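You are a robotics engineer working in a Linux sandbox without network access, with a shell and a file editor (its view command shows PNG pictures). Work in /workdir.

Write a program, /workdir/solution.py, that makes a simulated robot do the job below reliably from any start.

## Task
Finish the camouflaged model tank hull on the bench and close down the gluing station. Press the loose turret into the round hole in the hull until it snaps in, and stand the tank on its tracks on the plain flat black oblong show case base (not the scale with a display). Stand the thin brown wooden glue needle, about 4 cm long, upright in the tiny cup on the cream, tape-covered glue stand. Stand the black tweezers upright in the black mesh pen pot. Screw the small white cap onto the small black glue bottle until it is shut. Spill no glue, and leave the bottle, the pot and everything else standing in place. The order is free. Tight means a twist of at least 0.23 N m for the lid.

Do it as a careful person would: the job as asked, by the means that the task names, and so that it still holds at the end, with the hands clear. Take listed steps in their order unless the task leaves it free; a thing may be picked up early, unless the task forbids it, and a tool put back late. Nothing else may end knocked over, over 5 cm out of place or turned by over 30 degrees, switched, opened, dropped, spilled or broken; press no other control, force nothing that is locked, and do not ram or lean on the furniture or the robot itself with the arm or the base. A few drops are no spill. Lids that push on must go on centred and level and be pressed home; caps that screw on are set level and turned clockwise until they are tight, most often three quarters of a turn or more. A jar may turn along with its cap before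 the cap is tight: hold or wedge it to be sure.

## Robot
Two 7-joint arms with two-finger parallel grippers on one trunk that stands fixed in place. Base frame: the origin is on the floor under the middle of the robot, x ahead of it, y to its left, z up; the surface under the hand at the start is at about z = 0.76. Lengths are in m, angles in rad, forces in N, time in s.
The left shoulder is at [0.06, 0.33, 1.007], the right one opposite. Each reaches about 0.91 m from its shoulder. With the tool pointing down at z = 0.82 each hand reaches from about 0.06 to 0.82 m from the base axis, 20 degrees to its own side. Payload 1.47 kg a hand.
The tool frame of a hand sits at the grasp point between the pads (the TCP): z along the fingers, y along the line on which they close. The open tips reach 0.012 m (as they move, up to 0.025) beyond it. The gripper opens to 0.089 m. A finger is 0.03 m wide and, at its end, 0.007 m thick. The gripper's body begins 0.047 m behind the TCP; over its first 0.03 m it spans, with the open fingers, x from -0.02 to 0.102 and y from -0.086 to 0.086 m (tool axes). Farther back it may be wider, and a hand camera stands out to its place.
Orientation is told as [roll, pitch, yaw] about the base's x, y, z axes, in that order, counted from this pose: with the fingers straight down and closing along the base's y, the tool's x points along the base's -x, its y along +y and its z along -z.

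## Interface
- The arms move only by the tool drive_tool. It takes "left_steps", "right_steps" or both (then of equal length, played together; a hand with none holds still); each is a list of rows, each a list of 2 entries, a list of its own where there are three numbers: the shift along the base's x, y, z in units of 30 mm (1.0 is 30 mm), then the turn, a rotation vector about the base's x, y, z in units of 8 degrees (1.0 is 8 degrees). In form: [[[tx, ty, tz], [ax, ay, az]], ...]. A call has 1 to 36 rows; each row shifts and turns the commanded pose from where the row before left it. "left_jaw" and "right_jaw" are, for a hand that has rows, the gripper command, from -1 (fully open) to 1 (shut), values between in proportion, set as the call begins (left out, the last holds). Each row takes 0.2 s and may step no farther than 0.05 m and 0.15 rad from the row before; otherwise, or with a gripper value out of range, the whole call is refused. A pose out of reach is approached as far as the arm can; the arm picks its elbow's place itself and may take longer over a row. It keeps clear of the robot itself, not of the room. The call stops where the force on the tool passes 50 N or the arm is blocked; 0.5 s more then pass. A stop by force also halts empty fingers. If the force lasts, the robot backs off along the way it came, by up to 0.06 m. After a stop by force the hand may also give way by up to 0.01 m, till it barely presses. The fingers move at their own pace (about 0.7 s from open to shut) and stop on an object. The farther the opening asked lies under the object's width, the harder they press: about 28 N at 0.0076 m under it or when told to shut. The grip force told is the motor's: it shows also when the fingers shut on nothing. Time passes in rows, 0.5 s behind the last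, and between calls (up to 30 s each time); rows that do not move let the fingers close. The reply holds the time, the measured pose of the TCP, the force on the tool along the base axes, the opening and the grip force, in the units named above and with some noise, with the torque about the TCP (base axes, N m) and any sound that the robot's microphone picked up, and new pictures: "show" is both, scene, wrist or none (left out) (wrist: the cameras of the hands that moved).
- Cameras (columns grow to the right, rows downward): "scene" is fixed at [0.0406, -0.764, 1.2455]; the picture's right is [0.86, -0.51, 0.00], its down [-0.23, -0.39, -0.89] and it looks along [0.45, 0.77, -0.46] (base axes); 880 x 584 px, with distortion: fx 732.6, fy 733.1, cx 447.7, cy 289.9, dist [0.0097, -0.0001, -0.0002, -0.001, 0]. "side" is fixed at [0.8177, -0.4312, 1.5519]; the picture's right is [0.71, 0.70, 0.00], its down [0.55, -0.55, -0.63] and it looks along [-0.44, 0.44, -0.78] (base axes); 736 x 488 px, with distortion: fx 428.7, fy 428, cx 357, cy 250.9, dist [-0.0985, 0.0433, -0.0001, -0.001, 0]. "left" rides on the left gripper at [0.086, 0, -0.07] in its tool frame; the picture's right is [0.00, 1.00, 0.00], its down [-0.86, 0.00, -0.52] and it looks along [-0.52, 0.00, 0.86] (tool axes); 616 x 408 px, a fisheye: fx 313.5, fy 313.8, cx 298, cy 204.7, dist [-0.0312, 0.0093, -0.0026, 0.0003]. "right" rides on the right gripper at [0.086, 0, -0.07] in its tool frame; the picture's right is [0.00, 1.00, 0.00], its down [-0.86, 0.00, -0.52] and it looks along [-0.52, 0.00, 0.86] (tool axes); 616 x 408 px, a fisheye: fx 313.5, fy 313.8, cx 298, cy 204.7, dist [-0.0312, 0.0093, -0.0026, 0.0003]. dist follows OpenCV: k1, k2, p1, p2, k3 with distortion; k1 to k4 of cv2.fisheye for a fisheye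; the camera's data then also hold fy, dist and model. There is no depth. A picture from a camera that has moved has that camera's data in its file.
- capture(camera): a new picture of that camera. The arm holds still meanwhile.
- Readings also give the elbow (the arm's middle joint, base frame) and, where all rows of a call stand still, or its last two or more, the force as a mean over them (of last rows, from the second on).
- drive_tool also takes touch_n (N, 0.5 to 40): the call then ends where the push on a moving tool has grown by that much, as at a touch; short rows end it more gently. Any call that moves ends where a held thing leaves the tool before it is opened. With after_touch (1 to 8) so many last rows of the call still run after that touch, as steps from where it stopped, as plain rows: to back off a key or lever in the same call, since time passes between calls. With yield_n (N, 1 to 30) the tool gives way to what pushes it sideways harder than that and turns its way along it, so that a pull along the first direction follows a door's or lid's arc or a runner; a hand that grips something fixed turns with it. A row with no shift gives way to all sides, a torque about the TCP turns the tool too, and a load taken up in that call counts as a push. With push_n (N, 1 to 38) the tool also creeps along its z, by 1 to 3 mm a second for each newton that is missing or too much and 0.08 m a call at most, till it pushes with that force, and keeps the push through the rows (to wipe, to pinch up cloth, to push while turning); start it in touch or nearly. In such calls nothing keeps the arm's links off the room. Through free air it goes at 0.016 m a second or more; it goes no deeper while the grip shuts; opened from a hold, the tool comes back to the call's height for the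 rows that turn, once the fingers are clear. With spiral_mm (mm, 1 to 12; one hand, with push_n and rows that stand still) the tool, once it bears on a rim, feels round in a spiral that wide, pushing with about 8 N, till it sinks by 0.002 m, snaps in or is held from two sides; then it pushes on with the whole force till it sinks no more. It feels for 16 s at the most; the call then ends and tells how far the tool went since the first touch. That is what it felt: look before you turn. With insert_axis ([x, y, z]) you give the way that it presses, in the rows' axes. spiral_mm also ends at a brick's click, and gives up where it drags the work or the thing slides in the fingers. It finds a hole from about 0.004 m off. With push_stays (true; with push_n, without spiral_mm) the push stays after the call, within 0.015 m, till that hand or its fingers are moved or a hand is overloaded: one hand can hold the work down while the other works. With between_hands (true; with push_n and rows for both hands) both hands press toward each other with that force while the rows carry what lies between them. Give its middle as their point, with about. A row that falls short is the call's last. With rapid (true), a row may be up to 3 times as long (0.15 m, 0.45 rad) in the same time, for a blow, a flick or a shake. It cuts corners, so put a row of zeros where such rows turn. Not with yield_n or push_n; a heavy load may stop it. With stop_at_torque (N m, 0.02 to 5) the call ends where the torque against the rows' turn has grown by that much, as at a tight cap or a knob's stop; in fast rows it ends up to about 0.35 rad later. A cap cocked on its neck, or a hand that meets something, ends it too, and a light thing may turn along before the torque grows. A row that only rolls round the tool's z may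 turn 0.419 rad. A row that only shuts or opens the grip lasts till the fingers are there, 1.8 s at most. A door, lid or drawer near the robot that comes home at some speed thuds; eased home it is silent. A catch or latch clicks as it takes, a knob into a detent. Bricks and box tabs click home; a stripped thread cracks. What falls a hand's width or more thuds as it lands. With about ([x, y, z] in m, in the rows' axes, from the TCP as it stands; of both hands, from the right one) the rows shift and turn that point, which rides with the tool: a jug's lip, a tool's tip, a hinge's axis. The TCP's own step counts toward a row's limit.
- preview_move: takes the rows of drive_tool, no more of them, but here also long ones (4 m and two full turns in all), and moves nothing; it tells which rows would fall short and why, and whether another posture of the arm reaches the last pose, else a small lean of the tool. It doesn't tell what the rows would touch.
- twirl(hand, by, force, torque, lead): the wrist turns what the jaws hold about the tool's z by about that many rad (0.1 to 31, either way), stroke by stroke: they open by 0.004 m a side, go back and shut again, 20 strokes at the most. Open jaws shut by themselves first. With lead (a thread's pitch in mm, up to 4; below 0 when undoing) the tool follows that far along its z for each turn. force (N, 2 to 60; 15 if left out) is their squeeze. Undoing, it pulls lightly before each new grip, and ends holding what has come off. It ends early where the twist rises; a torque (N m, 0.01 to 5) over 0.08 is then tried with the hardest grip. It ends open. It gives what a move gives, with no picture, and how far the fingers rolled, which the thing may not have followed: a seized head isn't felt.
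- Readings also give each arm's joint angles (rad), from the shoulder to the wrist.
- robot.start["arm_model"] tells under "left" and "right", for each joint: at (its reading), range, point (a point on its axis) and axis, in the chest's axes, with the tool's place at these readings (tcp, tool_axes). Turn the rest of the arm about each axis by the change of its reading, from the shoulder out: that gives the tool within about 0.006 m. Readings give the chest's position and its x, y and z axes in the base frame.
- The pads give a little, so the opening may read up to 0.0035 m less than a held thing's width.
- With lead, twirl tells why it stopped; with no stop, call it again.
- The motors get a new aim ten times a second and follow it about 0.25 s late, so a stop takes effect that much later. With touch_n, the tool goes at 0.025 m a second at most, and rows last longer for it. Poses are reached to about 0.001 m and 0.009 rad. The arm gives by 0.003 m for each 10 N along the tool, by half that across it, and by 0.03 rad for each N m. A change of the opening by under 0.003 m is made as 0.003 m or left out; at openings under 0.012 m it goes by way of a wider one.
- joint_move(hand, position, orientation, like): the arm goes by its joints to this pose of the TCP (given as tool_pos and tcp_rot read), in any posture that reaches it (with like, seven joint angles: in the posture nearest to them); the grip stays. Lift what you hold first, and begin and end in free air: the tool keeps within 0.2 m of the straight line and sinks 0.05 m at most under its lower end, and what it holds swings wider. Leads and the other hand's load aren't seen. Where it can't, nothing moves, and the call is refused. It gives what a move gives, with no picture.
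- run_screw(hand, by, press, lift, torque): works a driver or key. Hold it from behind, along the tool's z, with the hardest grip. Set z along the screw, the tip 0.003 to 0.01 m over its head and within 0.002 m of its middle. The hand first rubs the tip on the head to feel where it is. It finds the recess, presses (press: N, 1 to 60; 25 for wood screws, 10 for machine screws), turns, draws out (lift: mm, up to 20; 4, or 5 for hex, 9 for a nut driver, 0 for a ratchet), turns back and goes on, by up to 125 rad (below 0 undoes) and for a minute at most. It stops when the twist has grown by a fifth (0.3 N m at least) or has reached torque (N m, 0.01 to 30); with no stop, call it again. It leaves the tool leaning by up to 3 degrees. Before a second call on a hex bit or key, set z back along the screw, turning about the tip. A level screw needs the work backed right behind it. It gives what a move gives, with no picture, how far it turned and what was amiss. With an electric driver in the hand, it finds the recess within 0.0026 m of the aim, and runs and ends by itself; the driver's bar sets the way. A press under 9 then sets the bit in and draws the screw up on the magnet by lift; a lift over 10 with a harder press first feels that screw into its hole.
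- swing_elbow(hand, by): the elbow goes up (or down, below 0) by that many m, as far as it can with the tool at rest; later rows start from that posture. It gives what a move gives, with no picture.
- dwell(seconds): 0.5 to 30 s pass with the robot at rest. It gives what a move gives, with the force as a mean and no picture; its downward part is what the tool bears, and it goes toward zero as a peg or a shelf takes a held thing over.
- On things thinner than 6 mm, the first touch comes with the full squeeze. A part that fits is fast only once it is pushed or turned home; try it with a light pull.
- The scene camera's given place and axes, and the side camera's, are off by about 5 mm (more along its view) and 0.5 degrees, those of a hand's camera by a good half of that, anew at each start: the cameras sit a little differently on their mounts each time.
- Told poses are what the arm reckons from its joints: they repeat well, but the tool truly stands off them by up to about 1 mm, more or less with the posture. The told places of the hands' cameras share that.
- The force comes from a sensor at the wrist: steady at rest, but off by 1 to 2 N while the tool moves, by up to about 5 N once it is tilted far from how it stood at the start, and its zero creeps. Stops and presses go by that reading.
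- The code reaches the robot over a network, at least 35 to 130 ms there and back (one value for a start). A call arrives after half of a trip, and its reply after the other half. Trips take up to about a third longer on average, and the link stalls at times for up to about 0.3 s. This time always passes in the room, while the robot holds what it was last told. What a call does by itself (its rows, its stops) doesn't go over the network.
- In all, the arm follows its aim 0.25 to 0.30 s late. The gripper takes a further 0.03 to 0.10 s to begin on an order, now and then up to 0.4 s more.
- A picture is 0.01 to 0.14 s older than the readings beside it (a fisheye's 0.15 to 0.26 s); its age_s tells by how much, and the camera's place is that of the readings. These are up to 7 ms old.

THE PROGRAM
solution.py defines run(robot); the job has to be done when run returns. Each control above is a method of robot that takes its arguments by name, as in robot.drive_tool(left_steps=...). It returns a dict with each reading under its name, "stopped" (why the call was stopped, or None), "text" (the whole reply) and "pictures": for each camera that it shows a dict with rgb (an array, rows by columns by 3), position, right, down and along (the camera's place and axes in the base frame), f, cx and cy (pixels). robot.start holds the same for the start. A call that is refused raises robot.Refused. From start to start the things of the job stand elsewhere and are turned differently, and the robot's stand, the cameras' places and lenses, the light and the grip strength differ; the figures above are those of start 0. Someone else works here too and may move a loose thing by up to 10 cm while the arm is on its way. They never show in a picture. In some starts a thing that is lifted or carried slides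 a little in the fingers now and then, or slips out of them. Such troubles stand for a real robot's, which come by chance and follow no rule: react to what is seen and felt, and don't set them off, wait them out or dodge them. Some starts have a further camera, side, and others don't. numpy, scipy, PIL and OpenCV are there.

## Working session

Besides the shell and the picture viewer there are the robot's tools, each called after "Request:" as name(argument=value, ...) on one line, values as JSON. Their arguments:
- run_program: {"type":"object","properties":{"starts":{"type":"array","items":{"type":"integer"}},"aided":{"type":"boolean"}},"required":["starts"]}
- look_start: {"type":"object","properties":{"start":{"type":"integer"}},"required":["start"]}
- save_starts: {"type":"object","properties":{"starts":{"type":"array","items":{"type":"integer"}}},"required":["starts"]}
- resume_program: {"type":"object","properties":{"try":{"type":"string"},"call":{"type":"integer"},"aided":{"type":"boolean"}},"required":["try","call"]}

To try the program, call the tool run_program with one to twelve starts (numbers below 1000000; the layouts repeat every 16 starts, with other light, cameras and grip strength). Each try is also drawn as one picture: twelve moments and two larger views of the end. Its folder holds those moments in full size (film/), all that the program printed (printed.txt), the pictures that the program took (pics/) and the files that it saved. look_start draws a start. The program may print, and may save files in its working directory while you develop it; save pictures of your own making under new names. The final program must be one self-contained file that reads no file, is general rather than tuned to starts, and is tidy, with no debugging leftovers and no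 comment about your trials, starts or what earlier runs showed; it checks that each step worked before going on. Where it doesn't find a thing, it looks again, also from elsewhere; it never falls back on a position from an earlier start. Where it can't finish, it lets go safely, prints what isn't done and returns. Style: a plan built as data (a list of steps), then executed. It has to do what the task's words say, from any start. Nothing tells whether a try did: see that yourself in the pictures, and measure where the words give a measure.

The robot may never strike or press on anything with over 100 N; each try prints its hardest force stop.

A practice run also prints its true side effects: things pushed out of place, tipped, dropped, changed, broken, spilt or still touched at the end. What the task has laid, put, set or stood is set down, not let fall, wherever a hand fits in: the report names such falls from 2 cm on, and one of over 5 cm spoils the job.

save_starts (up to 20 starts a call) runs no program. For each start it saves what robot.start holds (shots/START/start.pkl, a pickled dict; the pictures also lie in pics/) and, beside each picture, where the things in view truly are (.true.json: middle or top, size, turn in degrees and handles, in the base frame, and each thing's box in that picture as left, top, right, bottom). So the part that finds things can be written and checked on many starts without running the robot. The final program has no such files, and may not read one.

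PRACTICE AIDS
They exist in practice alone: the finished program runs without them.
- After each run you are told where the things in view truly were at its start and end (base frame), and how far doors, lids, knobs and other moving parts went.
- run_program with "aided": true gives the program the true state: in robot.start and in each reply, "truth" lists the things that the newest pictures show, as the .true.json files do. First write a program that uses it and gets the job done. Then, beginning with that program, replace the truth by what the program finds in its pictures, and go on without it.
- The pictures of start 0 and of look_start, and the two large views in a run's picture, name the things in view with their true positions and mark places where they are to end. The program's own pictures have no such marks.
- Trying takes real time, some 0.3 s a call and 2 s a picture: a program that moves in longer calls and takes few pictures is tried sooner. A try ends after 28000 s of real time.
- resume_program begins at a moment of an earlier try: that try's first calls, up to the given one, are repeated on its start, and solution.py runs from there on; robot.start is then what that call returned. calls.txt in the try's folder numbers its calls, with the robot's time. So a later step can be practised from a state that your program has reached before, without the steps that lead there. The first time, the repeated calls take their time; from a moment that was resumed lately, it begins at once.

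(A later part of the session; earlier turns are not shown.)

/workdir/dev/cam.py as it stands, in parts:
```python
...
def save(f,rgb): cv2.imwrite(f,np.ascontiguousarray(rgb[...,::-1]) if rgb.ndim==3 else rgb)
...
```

View /tmp/chk5.png

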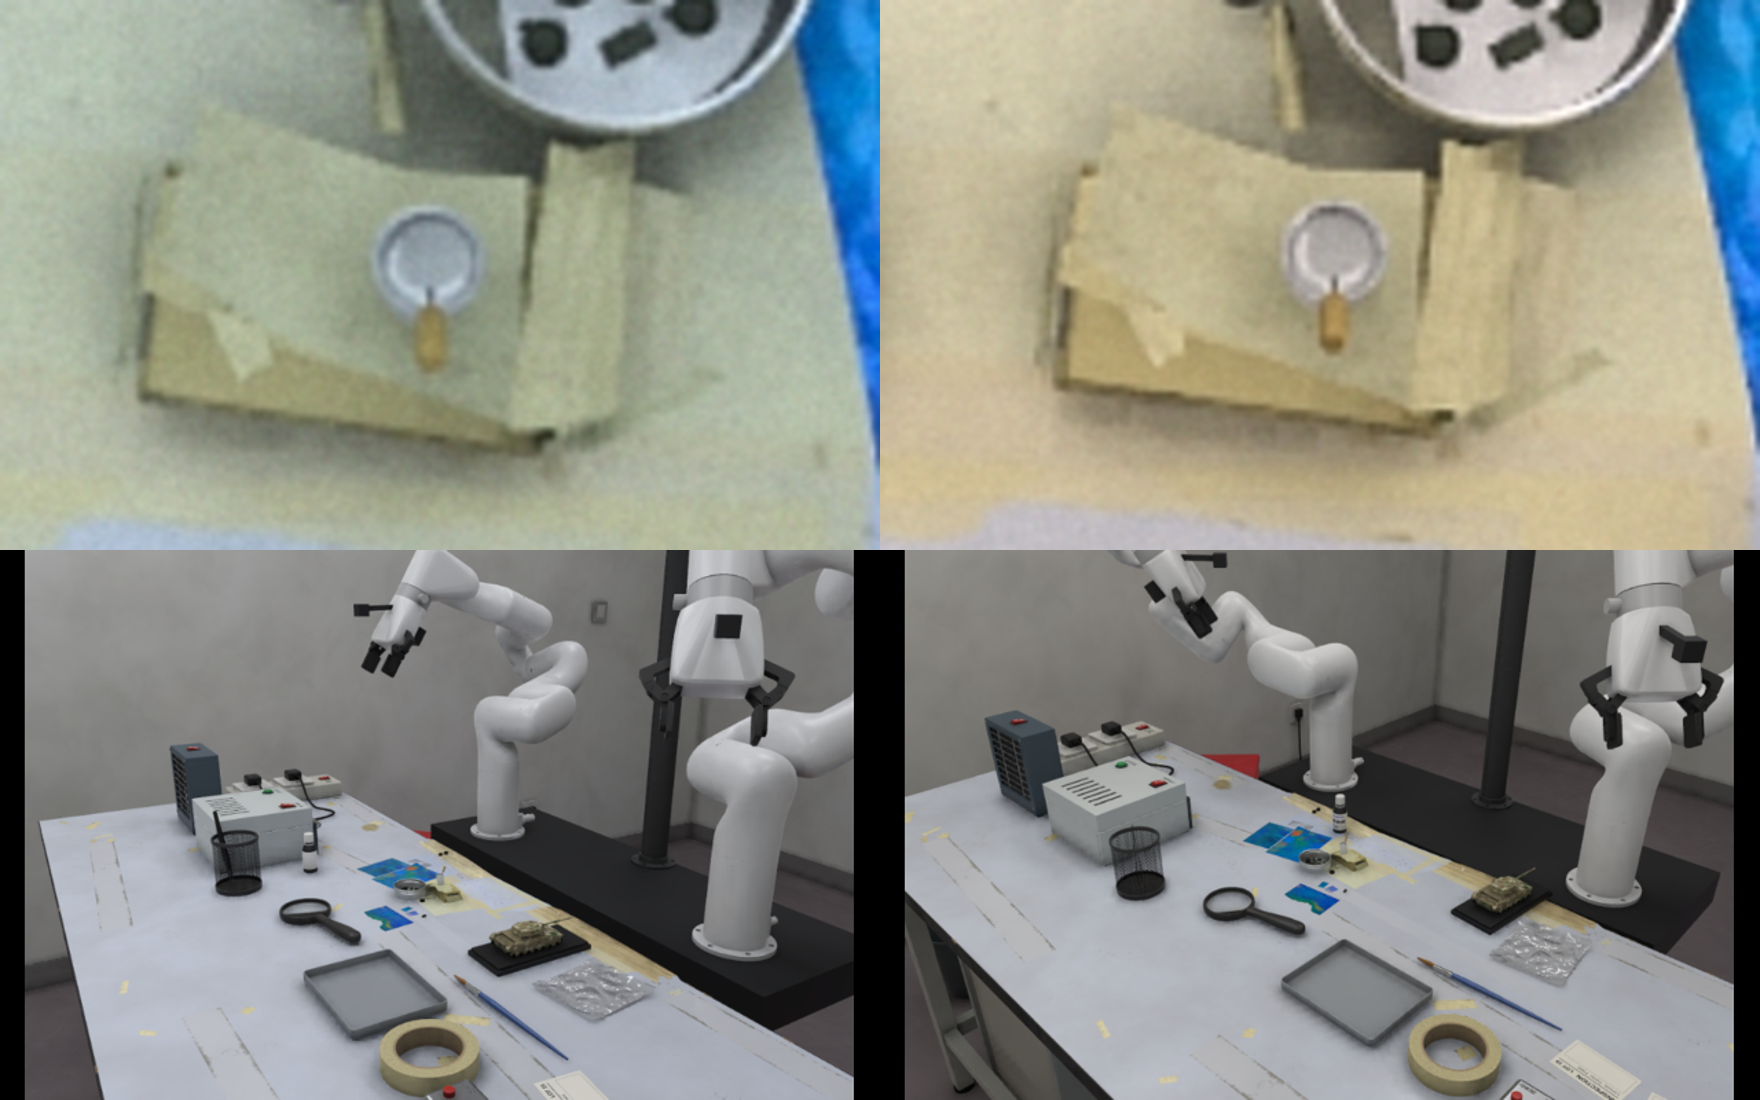

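View /workdir/runs/072_start87/film.png

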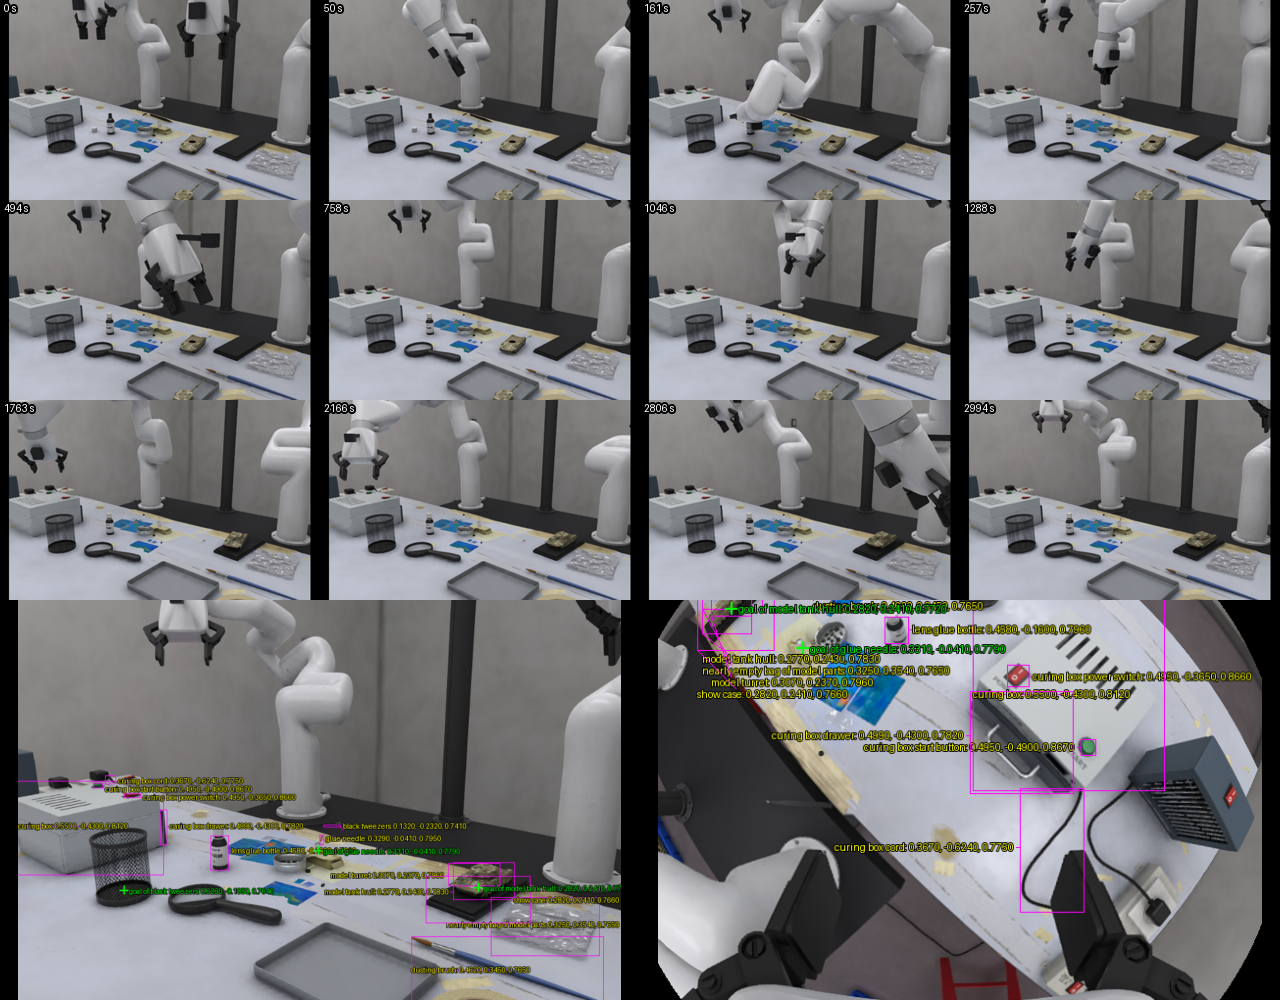

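```bash
cd /workdir; python3 - <<'E'
from PIL import Image, ImageDraw
import glob
runs=[f'runs/071_start{s}' for s in (86,90,93,101)]+[f'runs/072_start{s}' for s in (88,89,91,92,94,95,96)]
W=Image.new('RGB',(1980,1480),'white')
for k,r in enumerate(runs):
    im=Image.open(sorted(glob.glob(r+'/film/11_*.png'))[0]).convert('RGB').crop((80,140,520,345)).resize((660,370),Image.LANCZOS)
    ImageDraw.Draw(im).text((5,5),r,fill='yellow'); W.paste(im,(660*(k%3),370*(k//3)))
W.paste(Image.open(sorted(glob.glob('runs/072_start91/film/11_*.png'))[0]).convert('RGB').crop((130,170,390,270)).resize((660,370),Image.LANCZOS),(1320,1110))
W.save('/tmp/chk6.png')
E
cmp solution.py dev/solution_071.py && cmp solution.py runs/072_start96/solution.py && echo "solution.py is the file that was tried"; grep -nE "pickle|open\(|truth|imread|imwrite|TODO|debug|start [0-9]" solution.py; python3 -m py_compile solution.py && echo compiles
```

```text
solution.py is the file that was tried
compiles
```

View /tmp/chk6.png

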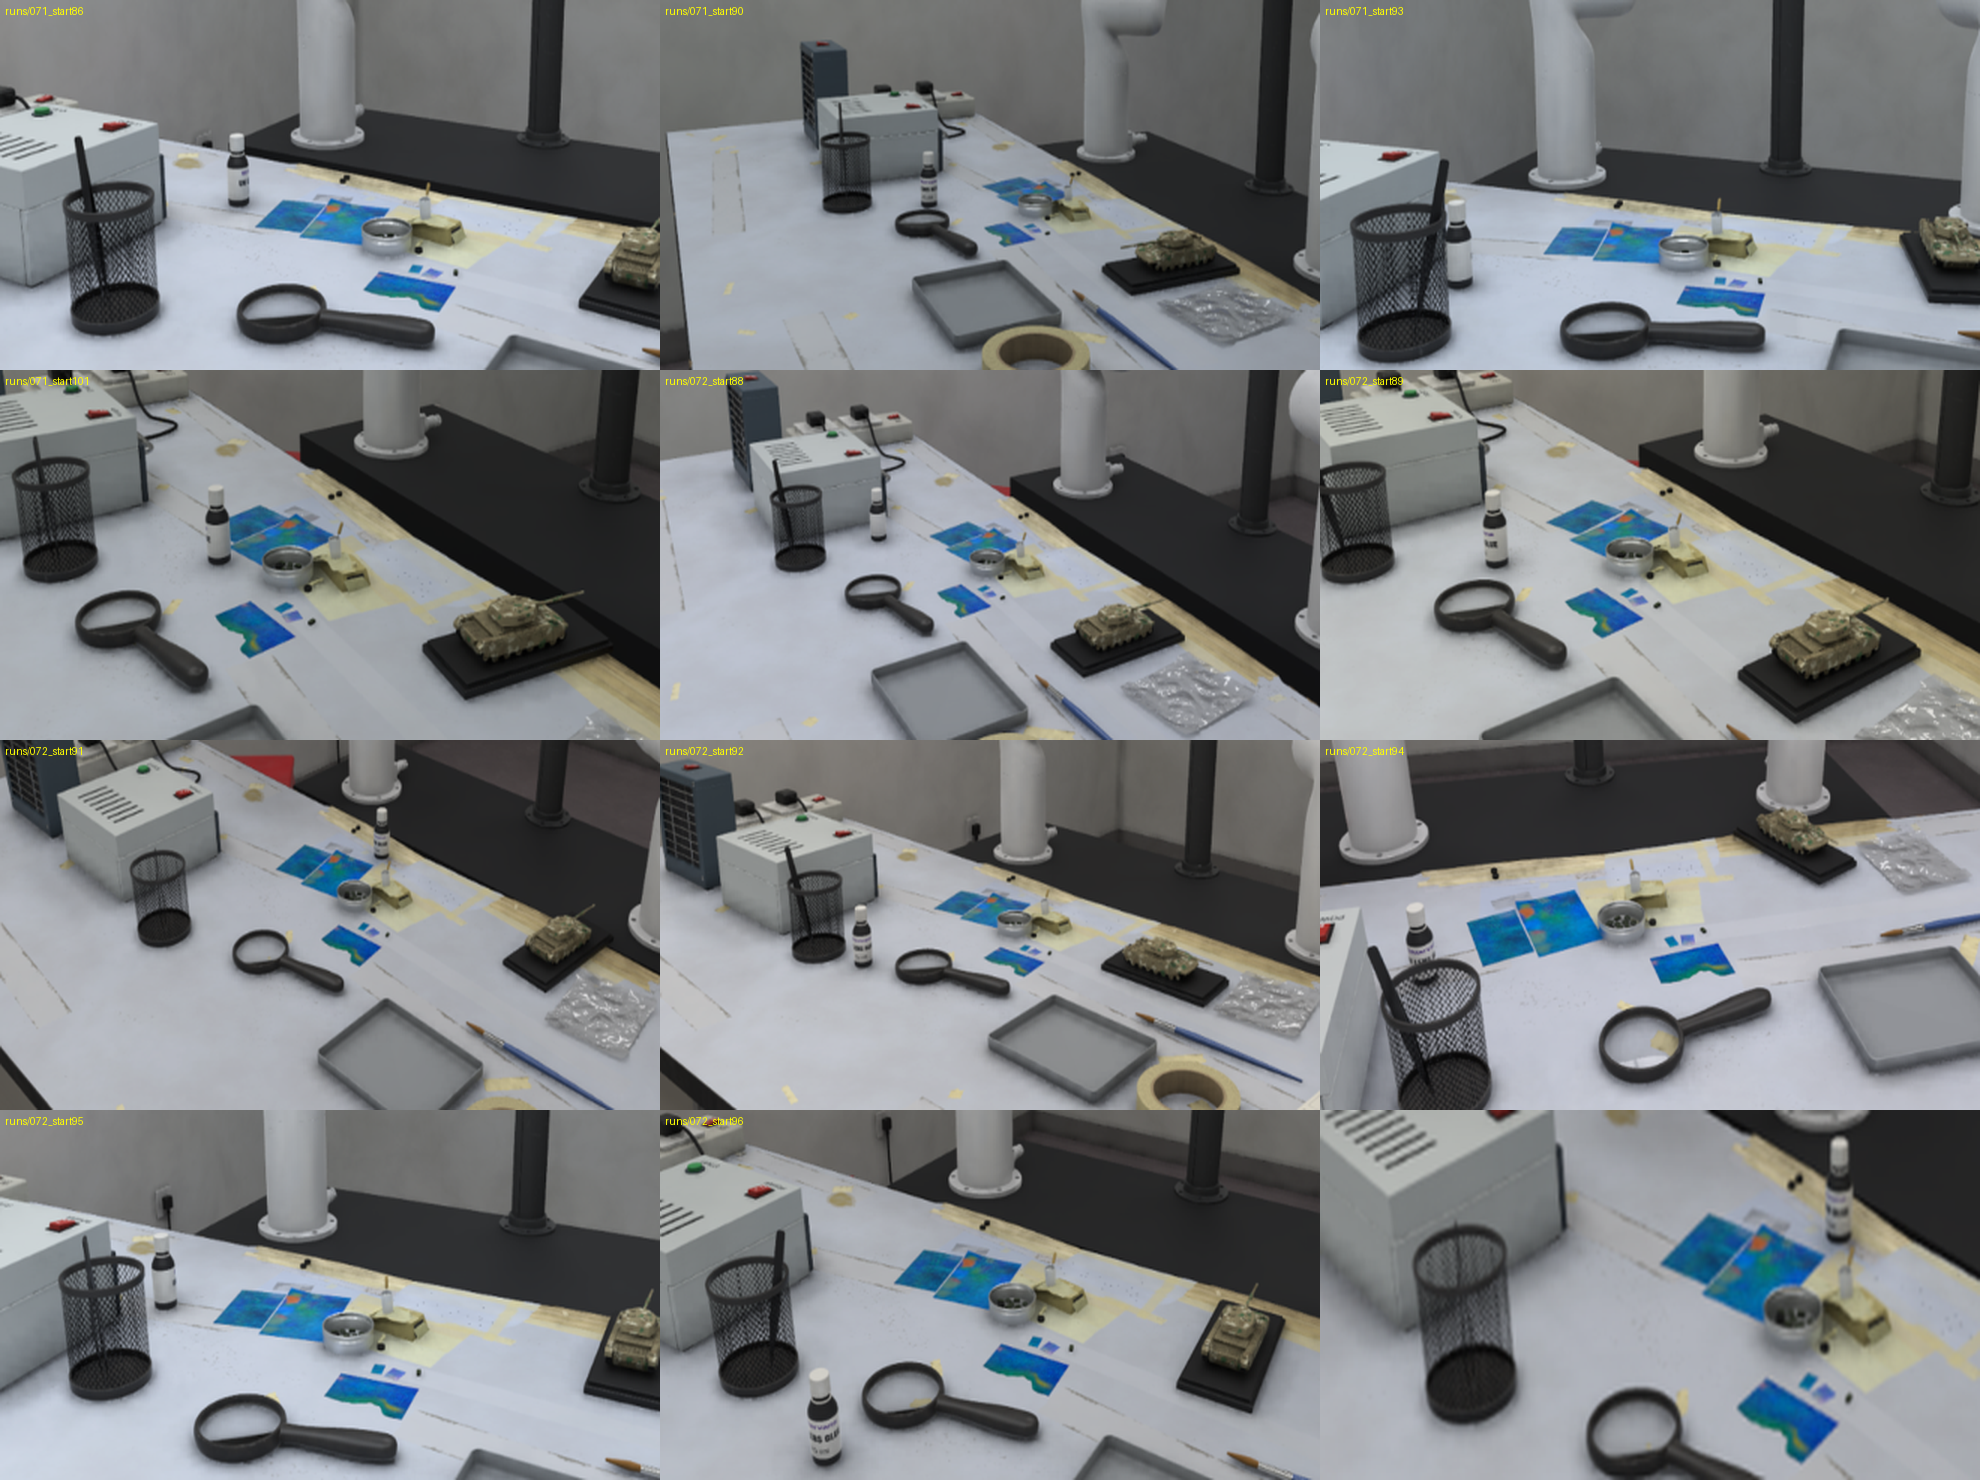

